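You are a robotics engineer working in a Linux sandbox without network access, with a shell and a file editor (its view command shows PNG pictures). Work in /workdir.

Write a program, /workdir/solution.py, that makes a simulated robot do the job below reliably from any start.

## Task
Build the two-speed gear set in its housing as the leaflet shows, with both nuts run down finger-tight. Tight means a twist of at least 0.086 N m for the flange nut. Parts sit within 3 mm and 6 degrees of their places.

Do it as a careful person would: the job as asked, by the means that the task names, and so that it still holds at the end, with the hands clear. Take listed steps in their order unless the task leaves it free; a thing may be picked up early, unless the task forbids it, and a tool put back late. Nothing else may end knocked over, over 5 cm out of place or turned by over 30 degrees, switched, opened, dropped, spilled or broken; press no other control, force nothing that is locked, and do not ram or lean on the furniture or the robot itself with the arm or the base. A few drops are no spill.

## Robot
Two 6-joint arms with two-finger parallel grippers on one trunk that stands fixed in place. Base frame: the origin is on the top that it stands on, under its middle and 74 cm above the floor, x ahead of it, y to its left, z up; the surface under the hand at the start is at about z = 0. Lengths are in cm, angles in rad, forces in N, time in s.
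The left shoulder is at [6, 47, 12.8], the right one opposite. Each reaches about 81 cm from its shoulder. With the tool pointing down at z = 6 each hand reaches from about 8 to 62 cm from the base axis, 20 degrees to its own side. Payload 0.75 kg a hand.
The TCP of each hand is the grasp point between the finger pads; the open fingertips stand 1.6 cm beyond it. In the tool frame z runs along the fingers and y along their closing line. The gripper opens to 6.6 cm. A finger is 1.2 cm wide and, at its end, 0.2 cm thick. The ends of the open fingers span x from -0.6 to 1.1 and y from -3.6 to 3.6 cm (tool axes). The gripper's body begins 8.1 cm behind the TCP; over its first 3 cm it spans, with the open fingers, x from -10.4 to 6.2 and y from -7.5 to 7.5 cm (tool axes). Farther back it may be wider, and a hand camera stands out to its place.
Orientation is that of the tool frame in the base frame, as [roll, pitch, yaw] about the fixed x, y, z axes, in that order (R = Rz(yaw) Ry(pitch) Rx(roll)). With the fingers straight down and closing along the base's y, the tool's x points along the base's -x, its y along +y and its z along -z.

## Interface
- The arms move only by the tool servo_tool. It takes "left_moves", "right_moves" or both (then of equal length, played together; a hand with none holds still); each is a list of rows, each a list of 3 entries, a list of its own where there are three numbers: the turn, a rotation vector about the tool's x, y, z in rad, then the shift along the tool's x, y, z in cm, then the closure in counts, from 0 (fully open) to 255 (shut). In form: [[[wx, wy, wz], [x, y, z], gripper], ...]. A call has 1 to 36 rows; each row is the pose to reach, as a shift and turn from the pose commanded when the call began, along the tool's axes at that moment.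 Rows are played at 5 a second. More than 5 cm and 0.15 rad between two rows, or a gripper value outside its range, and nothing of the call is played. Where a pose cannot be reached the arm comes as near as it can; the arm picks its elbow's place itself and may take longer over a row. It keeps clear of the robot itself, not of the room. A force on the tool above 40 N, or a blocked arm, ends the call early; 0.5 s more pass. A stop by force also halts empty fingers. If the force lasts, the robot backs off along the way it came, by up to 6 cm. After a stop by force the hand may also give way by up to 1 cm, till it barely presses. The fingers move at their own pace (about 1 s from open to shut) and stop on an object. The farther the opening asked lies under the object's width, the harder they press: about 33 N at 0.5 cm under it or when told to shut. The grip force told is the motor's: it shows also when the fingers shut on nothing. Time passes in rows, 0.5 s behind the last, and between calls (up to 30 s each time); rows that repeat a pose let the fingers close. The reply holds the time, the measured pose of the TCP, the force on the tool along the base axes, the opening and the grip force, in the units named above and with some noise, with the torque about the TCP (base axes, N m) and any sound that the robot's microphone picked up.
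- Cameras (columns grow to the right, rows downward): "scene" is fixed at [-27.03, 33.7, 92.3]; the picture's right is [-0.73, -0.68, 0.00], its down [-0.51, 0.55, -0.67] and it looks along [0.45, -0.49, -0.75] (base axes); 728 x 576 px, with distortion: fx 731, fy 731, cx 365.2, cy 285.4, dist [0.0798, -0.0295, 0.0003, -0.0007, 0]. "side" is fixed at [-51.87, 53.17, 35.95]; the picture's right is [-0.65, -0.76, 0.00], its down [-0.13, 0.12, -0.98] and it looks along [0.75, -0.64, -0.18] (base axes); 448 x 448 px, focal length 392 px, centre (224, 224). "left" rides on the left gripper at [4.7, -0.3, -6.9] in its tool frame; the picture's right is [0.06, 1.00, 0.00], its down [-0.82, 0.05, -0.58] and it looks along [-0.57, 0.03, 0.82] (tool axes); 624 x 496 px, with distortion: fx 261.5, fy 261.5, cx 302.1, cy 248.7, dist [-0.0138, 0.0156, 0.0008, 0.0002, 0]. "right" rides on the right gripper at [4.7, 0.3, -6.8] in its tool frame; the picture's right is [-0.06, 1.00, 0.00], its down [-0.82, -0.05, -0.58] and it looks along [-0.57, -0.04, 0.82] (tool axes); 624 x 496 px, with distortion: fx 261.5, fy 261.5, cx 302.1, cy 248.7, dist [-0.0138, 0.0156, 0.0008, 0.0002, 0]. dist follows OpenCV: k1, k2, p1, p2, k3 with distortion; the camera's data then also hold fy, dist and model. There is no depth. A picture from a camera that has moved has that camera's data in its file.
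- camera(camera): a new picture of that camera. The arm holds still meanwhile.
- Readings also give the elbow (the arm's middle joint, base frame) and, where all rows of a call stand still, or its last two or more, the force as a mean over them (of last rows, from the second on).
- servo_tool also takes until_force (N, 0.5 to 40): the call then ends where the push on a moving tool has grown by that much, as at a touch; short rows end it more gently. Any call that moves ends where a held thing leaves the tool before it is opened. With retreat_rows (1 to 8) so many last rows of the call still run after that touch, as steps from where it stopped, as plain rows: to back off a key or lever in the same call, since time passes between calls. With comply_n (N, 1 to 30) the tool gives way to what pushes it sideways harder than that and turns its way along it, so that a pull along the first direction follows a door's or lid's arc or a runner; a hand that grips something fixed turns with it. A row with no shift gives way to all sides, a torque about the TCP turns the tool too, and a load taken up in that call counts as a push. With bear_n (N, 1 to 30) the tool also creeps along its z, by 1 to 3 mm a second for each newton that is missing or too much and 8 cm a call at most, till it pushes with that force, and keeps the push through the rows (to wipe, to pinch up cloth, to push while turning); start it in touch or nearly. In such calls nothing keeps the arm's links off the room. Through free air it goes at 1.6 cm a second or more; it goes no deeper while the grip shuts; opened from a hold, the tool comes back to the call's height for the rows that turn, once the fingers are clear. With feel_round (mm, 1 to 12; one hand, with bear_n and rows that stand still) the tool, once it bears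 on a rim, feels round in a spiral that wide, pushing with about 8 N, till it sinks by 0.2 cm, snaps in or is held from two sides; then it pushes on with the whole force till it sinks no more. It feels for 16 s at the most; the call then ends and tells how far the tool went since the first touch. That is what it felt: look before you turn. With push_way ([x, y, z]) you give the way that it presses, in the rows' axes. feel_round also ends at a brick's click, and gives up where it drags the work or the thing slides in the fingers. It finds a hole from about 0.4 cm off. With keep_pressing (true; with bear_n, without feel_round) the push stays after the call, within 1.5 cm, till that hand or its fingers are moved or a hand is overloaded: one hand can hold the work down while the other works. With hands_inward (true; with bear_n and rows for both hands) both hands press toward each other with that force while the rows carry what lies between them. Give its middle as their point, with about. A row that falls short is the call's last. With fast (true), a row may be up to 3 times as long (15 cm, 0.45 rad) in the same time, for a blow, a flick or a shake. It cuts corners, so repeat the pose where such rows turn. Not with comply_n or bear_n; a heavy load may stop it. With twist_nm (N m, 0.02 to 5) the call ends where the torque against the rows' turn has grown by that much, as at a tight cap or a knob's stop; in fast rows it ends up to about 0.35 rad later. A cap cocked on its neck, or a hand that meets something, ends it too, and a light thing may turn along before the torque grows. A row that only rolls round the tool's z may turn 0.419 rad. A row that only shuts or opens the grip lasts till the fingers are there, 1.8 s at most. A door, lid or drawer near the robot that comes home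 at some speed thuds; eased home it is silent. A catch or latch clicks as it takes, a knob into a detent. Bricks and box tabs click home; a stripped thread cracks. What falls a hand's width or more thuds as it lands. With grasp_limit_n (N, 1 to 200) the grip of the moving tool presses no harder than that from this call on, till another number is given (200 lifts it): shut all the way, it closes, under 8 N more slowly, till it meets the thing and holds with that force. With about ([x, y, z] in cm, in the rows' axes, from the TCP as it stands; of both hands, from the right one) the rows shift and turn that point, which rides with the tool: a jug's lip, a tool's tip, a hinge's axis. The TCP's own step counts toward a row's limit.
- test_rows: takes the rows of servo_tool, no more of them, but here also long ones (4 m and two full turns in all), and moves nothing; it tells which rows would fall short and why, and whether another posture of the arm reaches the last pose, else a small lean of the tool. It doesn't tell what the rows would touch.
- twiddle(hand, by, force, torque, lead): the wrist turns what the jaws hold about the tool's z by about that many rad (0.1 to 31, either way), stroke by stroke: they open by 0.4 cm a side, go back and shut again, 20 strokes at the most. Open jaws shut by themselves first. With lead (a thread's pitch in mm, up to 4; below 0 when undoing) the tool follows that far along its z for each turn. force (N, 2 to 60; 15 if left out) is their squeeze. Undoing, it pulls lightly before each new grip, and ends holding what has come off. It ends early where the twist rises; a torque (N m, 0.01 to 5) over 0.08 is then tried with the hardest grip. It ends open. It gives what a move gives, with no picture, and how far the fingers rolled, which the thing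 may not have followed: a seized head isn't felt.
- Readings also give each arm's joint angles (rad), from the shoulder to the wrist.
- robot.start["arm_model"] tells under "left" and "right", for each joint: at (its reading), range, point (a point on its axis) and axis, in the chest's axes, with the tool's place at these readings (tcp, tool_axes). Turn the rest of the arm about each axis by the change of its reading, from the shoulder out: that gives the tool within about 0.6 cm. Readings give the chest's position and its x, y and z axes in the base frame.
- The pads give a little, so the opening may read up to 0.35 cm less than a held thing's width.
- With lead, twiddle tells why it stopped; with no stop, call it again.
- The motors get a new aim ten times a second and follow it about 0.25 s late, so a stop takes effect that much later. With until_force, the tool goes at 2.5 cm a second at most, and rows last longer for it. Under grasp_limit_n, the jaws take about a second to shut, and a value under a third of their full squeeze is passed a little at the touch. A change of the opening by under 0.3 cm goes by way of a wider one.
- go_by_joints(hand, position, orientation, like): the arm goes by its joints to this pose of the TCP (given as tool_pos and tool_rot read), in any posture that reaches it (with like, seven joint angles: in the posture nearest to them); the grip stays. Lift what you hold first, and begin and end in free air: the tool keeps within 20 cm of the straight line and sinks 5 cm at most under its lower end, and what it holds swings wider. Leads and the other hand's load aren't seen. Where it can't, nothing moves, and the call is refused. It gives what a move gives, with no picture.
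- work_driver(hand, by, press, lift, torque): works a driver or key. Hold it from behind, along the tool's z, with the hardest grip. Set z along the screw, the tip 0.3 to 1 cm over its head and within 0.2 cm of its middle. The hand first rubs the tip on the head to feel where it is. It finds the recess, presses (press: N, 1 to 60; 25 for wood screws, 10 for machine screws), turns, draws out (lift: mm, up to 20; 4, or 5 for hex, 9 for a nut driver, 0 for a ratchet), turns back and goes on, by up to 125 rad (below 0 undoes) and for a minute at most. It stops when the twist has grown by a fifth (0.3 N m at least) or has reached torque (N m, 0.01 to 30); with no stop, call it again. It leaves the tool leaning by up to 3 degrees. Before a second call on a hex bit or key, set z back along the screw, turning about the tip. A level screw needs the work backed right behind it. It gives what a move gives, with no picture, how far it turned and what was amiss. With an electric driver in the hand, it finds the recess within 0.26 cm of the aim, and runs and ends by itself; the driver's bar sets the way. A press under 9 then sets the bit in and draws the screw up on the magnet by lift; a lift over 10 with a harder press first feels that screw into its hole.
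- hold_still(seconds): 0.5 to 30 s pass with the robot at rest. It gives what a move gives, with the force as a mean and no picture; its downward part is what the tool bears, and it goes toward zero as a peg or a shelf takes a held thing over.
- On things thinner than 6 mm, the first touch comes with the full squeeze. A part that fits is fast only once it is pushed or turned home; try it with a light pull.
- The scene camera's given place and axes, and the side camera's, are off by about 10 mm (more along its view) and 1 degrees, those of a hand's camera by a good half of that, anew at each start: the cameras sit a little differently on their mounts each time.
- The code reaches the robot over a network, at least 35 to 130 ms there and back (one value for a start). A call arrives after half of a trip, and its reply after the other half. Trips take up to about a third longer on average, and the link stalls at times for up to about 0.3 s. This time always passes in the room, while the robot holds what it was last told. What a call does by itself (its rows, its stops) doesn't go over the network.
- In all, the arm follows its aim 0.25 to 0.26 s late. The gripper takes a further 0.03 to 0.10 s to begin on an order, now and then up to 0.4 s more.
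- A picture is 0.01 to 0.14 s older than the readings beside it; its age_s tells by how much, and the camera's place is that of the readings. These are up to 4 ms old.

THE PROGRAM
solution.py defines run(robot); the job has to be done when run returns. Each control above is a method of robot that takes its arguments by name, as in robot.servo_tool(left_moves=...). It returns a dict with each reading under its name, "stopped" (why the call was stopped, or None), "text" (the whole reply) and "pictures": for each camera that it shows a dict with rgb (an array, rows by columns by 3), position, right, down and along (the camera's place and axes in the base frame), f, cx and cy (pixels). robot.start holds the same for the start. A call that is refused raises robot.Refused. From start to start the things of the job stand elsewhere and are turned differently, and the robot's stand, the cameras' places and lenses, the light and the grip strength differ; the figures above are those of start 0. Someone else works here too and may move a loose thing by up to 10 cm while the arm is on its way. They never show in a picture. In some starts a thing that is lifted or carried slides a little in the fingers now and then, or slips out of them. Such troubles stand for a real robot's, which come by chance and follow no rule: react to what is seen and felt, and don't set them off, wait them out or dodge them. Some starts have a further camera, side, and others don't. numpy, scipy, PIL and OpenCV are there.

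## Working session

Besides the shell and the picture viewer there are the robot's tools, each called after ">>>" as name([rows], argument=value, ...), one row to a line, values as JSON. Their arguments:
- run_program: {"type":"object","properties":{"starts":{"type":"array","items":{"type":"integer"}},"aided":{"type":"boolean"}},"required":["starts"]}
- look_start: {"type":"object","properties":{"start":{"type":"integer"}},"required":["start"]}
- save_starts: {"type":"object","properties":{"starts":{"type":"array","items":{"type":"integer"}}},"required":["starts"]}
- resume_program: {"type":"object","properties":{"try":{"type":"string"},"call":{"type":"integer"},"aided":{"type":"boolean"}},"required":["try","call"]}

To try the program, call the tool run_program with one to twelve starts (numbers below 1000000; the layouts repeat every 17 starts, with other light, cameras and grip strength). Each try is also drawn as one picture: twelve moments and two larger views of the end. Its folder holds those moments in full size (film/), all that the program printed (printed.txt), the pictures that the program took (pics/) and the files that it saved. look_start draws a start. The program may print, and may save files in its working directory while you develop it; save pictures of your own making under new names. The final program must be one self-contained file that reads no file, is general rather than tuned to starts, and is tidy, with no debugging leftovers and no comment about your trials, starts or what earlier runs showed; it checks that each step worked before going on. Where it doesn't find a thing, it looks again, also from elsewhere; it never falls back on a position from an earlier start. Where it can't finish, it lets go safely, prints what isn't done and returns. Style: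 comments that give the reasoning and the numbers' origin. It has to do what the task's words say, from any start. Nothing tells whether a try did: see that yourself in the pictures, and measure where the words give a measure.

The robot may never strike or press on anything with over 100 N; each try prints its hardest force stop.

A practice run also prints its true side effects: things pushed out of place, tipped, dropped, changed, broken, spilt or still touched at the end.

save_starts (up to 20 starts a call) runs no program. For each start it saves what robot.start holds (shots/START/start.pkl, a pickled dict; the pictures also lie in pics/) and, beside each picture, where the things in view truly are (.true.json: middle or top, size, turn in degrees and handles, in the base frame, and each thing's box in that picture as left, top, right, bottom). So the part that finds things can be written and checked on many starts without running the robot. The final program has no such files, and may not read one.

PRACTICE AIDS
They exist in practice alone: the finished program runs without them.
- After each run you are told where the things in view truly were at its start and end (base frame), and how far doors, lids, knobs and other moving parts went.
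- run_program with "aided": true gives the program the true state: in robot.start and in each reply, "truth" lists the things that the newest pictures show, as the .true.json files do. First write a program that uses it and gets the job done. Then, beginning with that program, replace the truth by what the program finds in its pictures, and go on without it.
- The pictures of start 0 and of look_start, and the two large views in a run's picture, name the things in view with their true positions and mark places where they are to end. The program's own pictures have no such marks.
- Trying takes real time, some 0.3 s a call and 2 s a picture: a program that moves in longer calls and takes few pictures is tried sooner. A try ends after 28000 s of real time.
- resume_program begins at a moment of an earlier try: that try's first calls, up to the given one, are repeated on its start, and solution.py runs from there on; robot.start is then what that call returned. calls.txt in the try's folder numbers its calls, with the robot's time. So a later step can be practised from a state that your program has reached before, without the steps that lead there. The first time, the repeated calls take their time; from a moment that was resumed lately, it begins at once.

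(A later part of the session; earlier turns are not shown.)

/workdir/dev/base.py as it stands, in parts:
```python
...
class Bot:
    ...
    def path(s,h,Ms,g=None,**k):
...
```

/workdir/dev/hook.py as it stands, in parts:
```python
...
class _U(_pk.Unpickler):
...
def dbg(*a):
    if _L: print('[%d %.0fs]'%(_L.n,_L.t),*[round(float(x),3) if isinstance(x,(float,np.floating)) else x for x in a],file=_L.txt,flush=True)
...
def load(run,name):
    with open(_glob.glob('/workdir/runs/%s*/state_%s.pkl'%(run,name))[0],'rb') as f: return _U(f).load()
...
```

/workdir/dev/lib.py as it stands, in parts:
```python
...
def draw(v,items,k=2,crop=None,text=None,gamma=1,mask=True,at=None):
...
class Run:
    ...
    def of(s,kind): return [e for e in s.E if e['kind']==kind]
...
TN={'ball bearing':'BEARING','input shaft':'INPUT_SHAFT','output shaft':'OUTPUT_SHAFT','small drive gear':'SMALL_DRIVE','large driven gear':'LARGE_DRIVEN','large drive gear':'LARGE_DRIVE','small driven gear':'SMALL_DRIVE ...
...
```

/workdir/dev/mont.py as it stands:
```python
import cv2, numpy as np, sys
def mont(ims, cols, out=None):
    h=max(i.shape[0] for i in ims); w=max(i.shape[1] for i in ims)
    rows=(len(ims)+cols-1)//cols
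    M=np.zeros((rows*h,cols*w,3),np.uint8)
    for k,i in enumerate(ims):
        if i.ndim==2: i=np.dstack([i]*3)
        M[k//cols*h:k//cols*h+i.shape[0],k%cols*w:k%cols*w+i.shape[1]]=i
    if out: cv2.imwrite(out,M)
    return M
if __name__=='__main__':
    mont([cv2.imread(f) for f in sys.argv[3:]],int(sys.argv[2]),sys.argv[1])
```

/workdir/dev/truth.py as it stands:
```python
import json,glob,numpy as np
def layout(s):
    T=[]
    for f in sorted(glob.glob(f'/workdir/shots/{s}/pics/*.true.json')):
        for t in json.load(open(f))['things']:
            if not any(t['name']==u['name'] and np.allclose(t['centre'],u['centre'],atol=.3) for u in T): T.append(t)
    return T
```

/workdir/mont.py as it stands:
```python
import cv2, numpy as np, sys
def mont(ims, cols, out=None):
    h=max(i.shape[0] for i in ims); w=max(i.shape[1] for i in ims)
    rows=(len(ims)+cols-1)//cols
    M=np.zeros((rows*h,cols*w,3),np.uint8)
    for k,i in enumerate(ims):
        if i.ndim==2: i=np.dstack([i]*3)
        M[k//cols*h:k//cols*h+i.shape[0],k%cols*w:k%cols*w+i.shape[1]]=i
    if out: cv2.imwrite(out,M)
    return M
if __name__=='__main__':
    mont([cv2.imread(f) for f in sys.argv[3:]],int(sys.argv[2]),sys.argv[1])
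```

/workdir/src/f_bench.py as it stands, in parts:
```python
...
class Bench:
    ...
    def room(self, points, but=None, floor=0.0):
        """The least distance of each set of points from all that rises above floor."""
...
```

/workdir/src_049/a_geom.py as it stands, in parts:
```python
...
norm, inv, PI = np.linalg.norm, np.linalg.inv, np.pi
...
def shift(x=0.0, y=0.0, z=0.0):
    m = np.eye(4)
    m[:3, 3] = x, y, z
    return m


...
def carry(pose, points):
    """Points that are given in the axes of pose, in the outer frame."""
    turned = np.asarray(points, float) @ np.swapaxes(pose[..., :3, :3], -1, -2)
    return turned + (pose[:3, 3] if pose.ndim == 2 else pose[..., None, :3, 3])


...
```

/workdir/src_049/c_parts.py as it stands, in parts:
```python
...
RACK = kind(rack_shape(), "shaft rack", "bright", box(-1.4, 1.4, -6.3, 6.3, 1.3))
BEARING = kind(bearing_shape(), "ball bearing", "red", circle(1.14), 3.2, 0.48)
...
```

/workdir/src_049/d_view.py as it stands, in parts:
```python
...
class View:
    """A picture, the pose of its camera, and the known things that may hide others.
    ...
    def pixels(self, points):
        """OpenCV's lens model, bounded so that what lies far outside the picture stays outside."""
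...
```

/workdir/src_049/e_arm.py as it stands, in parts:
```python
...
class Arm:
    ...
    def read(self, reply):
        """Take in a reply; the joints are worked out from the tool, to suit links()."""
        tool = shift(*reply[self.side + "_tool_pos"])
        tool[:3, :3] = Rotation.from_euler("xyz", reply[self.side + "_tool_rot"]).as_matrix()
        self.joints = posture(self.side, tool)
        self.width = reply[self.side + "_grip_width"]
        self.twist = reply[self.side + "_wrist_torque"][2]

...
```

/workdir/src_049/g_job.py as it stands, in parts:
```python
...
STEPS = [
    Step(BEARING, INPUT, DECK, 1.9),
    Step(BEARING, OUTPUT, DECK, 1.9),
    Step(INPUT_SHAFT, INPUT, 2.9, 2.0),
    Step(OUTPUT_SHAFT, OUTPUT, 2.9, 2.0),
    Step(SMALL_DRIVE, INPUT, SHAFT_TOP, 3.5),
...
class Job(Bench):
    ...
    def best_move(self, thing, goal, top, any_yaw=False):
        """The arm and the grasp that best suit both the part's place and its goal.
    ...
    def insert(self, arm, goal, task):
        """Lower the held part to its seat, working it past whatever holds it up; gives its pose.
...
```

View /workdir/runs/052_start1711/film.png

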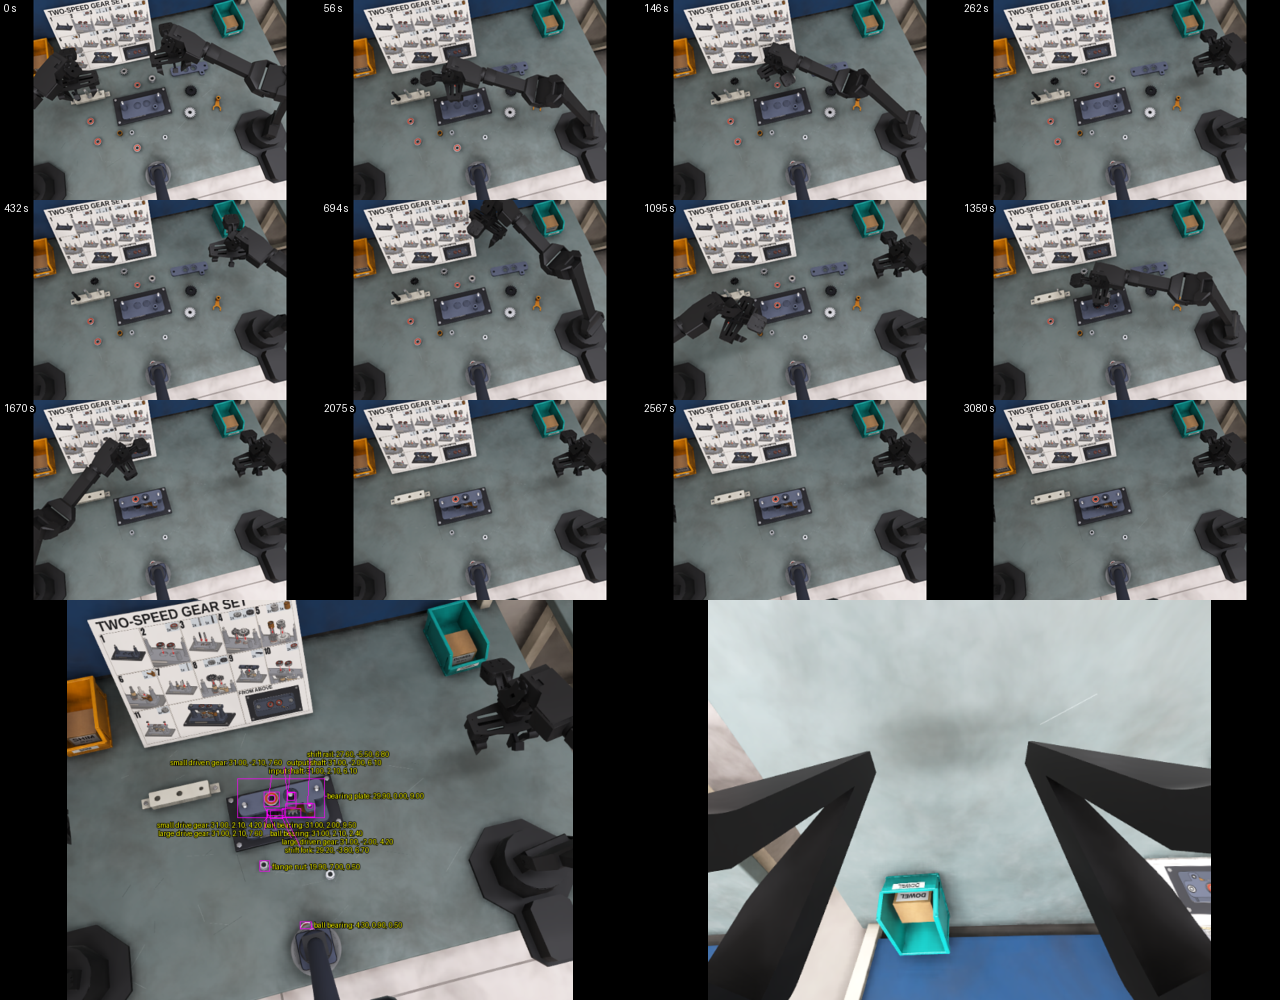

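```bash
cd /workdir && ls runs/052_start1711/pics | wc -l; ls runs/052_start1711/pics | sed -n '1,6p;$p'; ls runs/052_start1711/film; awk '{if(NR>330 && NR<420) printf "%s@%s:%s ", $1,$2,substr($4,1,3)}' runs/052_start1711/calls.txt
```

```text
854
000_left.json
000_left.png
000_right.json
000_right.png
000_scene.json
000_scene.png
998_right.png
00_0s.png
01_56s.png
02_146s.png
03_262s.png
04_432s.png
05_694s.png
06_1095s.png
07_1359s.png
08_1670s.png
09_2075s.png
10_2567s.png
11_3080s.png
331@1086.0:ser 332@1086.0:cam 333@1093.2:ser 334@1095.0:ser 335@1095.1:cam 336@1103.2:ser 337@1103.3:cam 338@1110.4:ser 339@1110.5:cam 340@1117.4:ser 341@1117.5:cam 342@1123.6:ser 343@1123.7:cam 344@1131.2:ser 345@1131.2:cam 346@1142.8:ser 347@1142.8:cam 348@1151.0:ser 349@1151.0:cam 350@1159.5:ser 351@1161.9:ser 352@1161.9:cam 353@1169.0:ser 354@1169.0:cam 355@1176.7:ser 356@1176.8:cam 357@1183.9:ser 358@1183.9:cam 359@1190.3:ser 360@1190.4:cam 361@1196.7:ser 362@1196.8:cam 363@1206.3:ser 364@1206.4:cam 365@1210.3:ser 366@1213.6:ser 367@1213.7:cam 368@1216.2:ser 369@1216.2:cam 370@1217.4:ser 371@1218.2:ser 372@1220.0:ser 373@1224.0:ser 374@1224.0:cam 375@1226.1:ser 376@1226.2:cam 377@1227.9:ser 378@1227.9:cam 379@1229.3:ser 380@1230.7:ser 381@1231.9:ser 382@1234.3:ser 383@1235.5:ser 384@1236.8:ser 385@1236.9:cam 386@1240.9:ser 387@1241.0:cam 388@1242.4:ser 389@1242.4:cam 390@1244.5:ser 391@1244.6:cam 392@1245.6:ser 393@1247.4:ser 394@1251.5:ser 395@1251.6:cam 396@1253.7:ser 397@1253.8:cam 398@1255.8:ser 399@1257.2:ser 400@1257.2:cam 401@1259.0:ser 402@1261.0:ser 403@1261.0:cam 404@1264.4:ser 405@1264.5:cam 406@1266.6:ser 407@1266.7:cam 408@1267.8:ser 409@1268.8:ser 410@1270.1:ser 411@1271.8:ser 412@1276.0:ser 413@1276.0:cam 414@1277.9:ser 415@1278.0:cam 416@1279.5:ser 417@1284.9:ser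 418@1285.0:cam 419@1286.5:ser 
```

```bash
cd /workdir && awk '{if($2>120 && $2<270) printf "%s@%s:%s ", $1,$2,substr($4,1,3)}' runs/052_start1711/calls.txt; cat > t5.py <<'E'
import sys,re; sys.path.insert(0,'dev')
exec(open('dev/lib.py').read())
d='runs/052_start1711/pics/'; out=[]
for f in sorted(glob.glob(d+'*.json'),key=lambda f:int(os.path.basename(f).split('_')[0])):
    j=json.load(open(f))
    if 'scene' in f or 'side' in f: continue
    p=np.array(j['position']); dist=norm(p-[4.3,.9,.5])
    v=View(dict(j,rgb=cv2.imread(f[:-4]+'png')[...,::-1])); px=v.pixels(np.array([4.3,.9,.5]))
    if 20<px[0]<600 and 20<px[1]<470: out.append((dist,os.path.basename(f)[:-5],px,v))
print(len(out)); print([(n,round(d)) for d,n,_,_ in out][:40])
out.sort(key=lambda o:o[0]); ims=[]
for d_,n,px,v in out[:24:2]: ims.append(draw(v,[(BEARING,shift(400,0,0))],k=3,crop=300,at=px,text='%s %.0f'%(n,d_),mask=False))
cv2.imwrite('v/a.png',np.vstack([np.hstack(ims[i:i+4]) for i in (0,4,8)]))
E
python t5.py
```

```text
44@128.0:ser 45@128.1:cam 46@138.0:ser 47@138.0:cam 48@145.6:ser 49@145.7:cam 50@149.1:ser 51@149.1:cam 52@157.3:ser 53@159.1:ser 54@162.3:ser 55@162.4:cam 56@168.1:ser 57@168.2:cam 58@174.6:ser 59@174.6:cam 60@182.2:ser 61@182.3:cam 62@189.7:ser 63@189.8:cam 64@196.7:ser 65@196.7:cam 66@205.2:ser 67@205.2:cam 68@213.1:ser 69@215.1:ser 70@215.1:cam 71@222.5:ser 72@222.6:cam 73@228.5:ser 74@228.5:cam 75@236.0:ser 76@236.1:cam 77@243.0:ser 78@243.0:cam 79@253.9:ser 80@255.1:ser 81@255.1:cam 82@262.1:ser 83@264.1:ser 84@264.2:cam 133
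[('021_left', 42), ('028_right', 43), ('030_right', 37), ('048_right', 22), ('051_right', 27), ('055_right', 21), ('058_right', 26), ('061_right', 42), ('064_right', 45), ('066_right', 38), ('071_left', 42), ('074_left', 52), ('076_left', 39), ('079_left', 59), ('081_left', 56), ('084_left', 56), ('086_left', 67), ('092_right', 50), ('095_right', 42), ('097_right', 56), ('100_right', 58), ('116_left', 34), ('118_left', 41), ('120_left', 58), ('123_right', 47), ('125_right', 59), ('127_right', 66), ('130_right', 50), ('132_right', 64), ('134_right', 55), ('137_right', 42), ('141_left', 55), ('143_left', 63), ('146_left', 38), ('148_left', 23), ('169_right', 41), ('183_left', 42), ('185_left', 45), ('200_right', 38), ('210_left', 46)]
```

View /workdir/v/a.png

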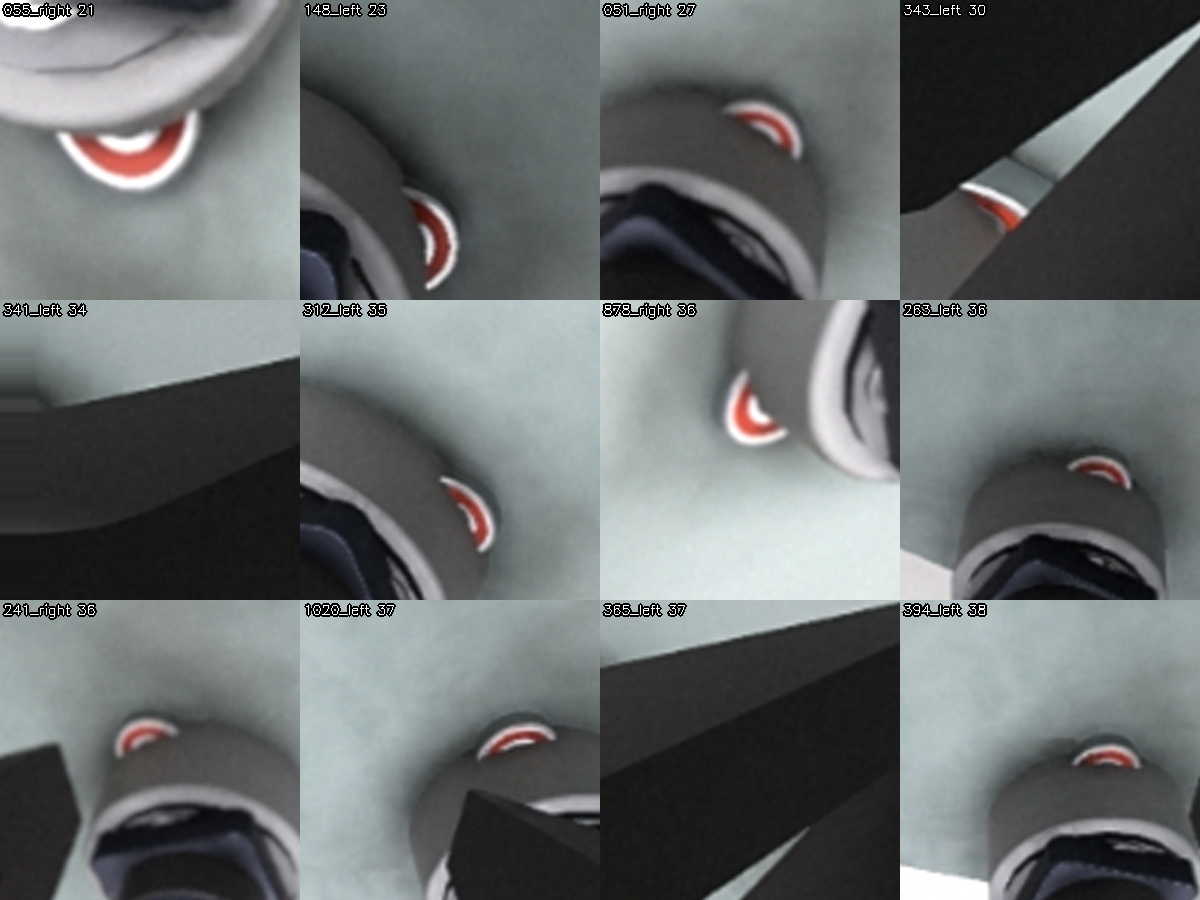

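```bash
cd /workdir && cat > t6.py <<'E'
import sys,re; sys.path.insert(0,'dev')
exec(open('dev/lib.py').read())
tot=0; seen=set()
for d in sorted(glob.glob('runs/0[2-5]*'),reverse=True):
    if not os.path.exists(d+'/dbg.txt'): continue
    txt=open(d+'/dbg.txt').read(); s=int(d.split('start')[1])
    if 'STATE 0' not in txt or 'STATE 12' not in txt or s in seen: continue
    R=Run(os.path.basename(d)); lay=layout(s%17)
    C=[e for e in R.of('call') if e['reply'].get('truth')]
    if not C: continue
    seen.add(s); tot+=1; known=[(t['name'],np.array(t['centre'])) for t in lay]; held=0
    for e in C:
        st=e['stack']
        busy=any(k in st for k in('put_down','insert','hover','screw','hook','empty_hands','draw_out','turn_over'))
        if busy: held=e['call']
        for t in e['reply']['truth']:
            c=np.array(t['centre'])
            if t['name'] not in TN or t['foot_top_z'][0]>.2 or t['tilt']>2: continue
            ds=[norm(c-k) for n,k in known if n==t['name']]
            if ds and min(ds)>1.5:
                if not busy and 'DROP' not in txt and ('approach' in st or 'pick' in st or 'calibrate' in st or 'survey' in st) and min(ds)<11:
                    k=[k for n,k in known if n==t['name']][int(np.argmin(ds))]
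                    print(R.name,e['call'],st[-5:-3],t['name'],k[:2],'->',c[:2],'%.1f'%min(ds))
            if not ds or min(ds)>1.5: known.append((t['name'],c))
print(tot)
E
timeout 560 python t6.py
```

```text
050_start172 79 ['travel', 'fly'] ball bearing [26.3 11.6] -> [20.4  8.9] 6.5
050_start172 80 ['do', 'fetch'] ball bearing [20.4  8.9] -> [18.4  8.1] 2.2
050_start168 299 ['fetch', 'pick'] bearing plate [ 41.8 -19.4] -> [ 39.5 -23.8] 5.0
050_start166 268 ['travel', 'fly'] small driven gear [10.8 15.3] -> [13.1  8.5] 7.2
046_start149 66 ['travel', 'fly'] ball bearing [21.2 22.8] -> [26.8 26.8] 6.9
046_start142 325 ['travel', 'fly'] ball bearing [46.6 21.4] -> [49.7 27.4] 6.8
046_start140 167 ['fetch', 'pick'] spacer sleeve [ 33.8 -34.8] -> [ 31.3 -42.8] 8.4
046_start139 44 ['travel', 'fly'] ball bearing [ 5.  27.2] -> [ 6.5 23.5] 4.0
046_start138 330 ['fetch', 'pick'] ball bearing [10.   9.4] -> [16.8  6.9] 7.2
039_start134 286 ['travel', 'fly'] large drive gear [ 21.6 -20.2] -> [ 15.  -19.6] 6.6
039_start130 37 ['travel', 'fly'] ball bearing [12.7  6.1] -> [5.9 4.2] 7.1
039_start127 73 ['fetch', 'pick'] ball bearing [44.9 -4.7] -> [ 45.6 -13.1] 8.4
038_start123 268 ['fetch', 'pick'] large drive gear [ 42.9 -35.1] -> [ 34. -39.] 9.7
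037_start114 345 ['travel', 'fly'] ball bearing [30.6 40.1] -> [28.6 37.9] 3.0
037_start104 66 ['fetch', 'pick'] ball bearing [26.3 11.6] -> [27.7 21. ] 9.5
036_start113 57 ['travel', 'fly'] ball bearing [19.6 22. ] -> [16.3 30.7] 9.3
036_start108 192 ['travel', 'fly'] grooved shift collar [ 48.7 -17.3] -> [ 49.3 -11.3] 6.0
036_start108 193 ['do', 'fetch'] grooved shift collar [ 49.3 -11.3] -> [49.5 -9.2] 2.1
036_start108 194 ['travel', 'fly'] grooved shift collar [49.5 -9.2] -> [49.7 -7.4] 1.8
036_start107 65 ['travel', 'fly'] ball bearing [17.1  8.7] -> [18.5  9.5] 1.6
032_start80 63 ['travel', 'fly'] ball bearing [19.8  5. ] -> [19.2 10.3] 5.3
032_start76 54 ['travel', 'fly'] ball bearing [25.4  6.5] -> [29.2  7. ] 3.8
032_start76 56 ['travel', 'fly'] ball bearing [29.2  7. ] -> [35.2  7.9] 6.1
031_start66 281 ['fetch', 'pick'] bearing plate [ 41.8 -19.4] -> [ 36.9 -17.3] 5.3
031_start65 112 ['travel', 'fly'] large drive gear [21.1 -4. ] -> [14.3 -3.3] 6.8
031_start64 62 ['travel', 'fly'] ball bearing [21.2 22.8] -> [14.7 24.4] 6.7
030_start61 242 ['travel', 'fly'] large drive gear [ 29.3 -19.5] -> [ 20.8 -19.5] 8.5
025_start1 132 ['travel', 'fly'] large driven gear [ 15.7 -10.1] -> [ 7.9 -9.5] 7.8
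94
```

```bash
cd /workdir && cat > dev/mc_move.py <<'E'
import sys,re; sys.path.insert(0,'dev')
exec(open('dev/lib.py').read())
by={}
for d in sorted(glob.glob('runs/046*')+glob.glob('runs/050*')): by[int(d.split('start')[1])%17]=d
rng=np.random.default_rng(int(sys.argv[1])); tot=0; N=int(sys.argv[2])
for lay in list(range(17))[int(sys.argv[1])::2]:
    if lay not in by: continue
    job=_U(open(by[lay]+'/state_0.pkl','rb')).load()
    parts=[t for t in job.loose if t.shape is not RACK and not t.rack]
    w=np.array([3.5 if t.shape is BEARING else 1 for t in parts]); w/=w.sum()
    for _ in range(N):
        t=parts[rng.choice(len(parts),p=w)]; old=t.pose; a=rng.uniform(0,2*PI); r=rng.uniform(3,10)
        new=shift(r*np.cos(a),r*np.sin(a))@old; pts=carry(new,t.shape.corners[::3])
        posts=job.posts; job.posts=[p for p in posts if p not in job.trunk]; free=job.room(pts,t); job.posts=posts
        if free<0.5 or new[0,3]<-1 or norm(pts[:,:2],axis=1).min()<2.5: continue
        tot+=1; rm=job.room(pts,t)
        if rm>3.5 and 10<new[0,3]<46 and abs(new[1,3])<45: continue
        t.pose=new; task=[s for s in STEPS if s.shape is t.shape][0]
        c=job.best_move(t,new,1,True).cost
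        if c>12: print(lay,t.shape.name,old[:2,3].round(),new[:2,3].round(1),'room %.1f cost %.0f'%(rm,c),flush=True)
        t.pose=old
print('total',tot)
E
(OMP_NUM_THREADS=1 timeout 560 python dev/mc_move.py 0 100 > /tmp/a.txt 2>&1 &  OMP_NUM_THREADS=1 timeout 560 python dev/mc_move.py 1 100 > /tmp/b.txt 2>&1; wait); cat /tmp/a.txt /tmp/b.txt
```

```text
8 shift fork [ 20. -45.] [ 17.6 -47. ] room 0.6 cost 203
14 ball bearing [ 6. 12.] [0.6 4.4] room -1.8 cost 213
16 bearing plate [ 46. -18.] [ 52.6 -17.4] room 0.5 cost 216
total 683
1 ball bearing [ 6. 31.] [12.3 37. ] room 0.7 cost 15
5 bearing plate [ 54. -26.] [ 60.4 -21.8] room 1.2 cost 304
11 ball bearing [12.  6.] [4.1 0.8] room -2.2 cost 121
11 ball bearing [12.  6.] [2.2 5.4] room -0.5 cost 24
total 568
```

```bash
cd /workdir && md5sum solution.py && python -c "
print([(s,s%17) for s in [34012,34013,34014,34015,34016,510000,510002,510005,510008,510011,510014,510016]])"
```

```text
7d521aebce49f3c2fdf013baa11cf76f  solution.py
[(34012, 12), (34013, 13), (34014, 14), (34015, 15), (34016, 16), (510000, 0), (510002, 2), (510005, 5), (510008, 8), (510011, 11), (510014, 14), (510016, 16)]
```

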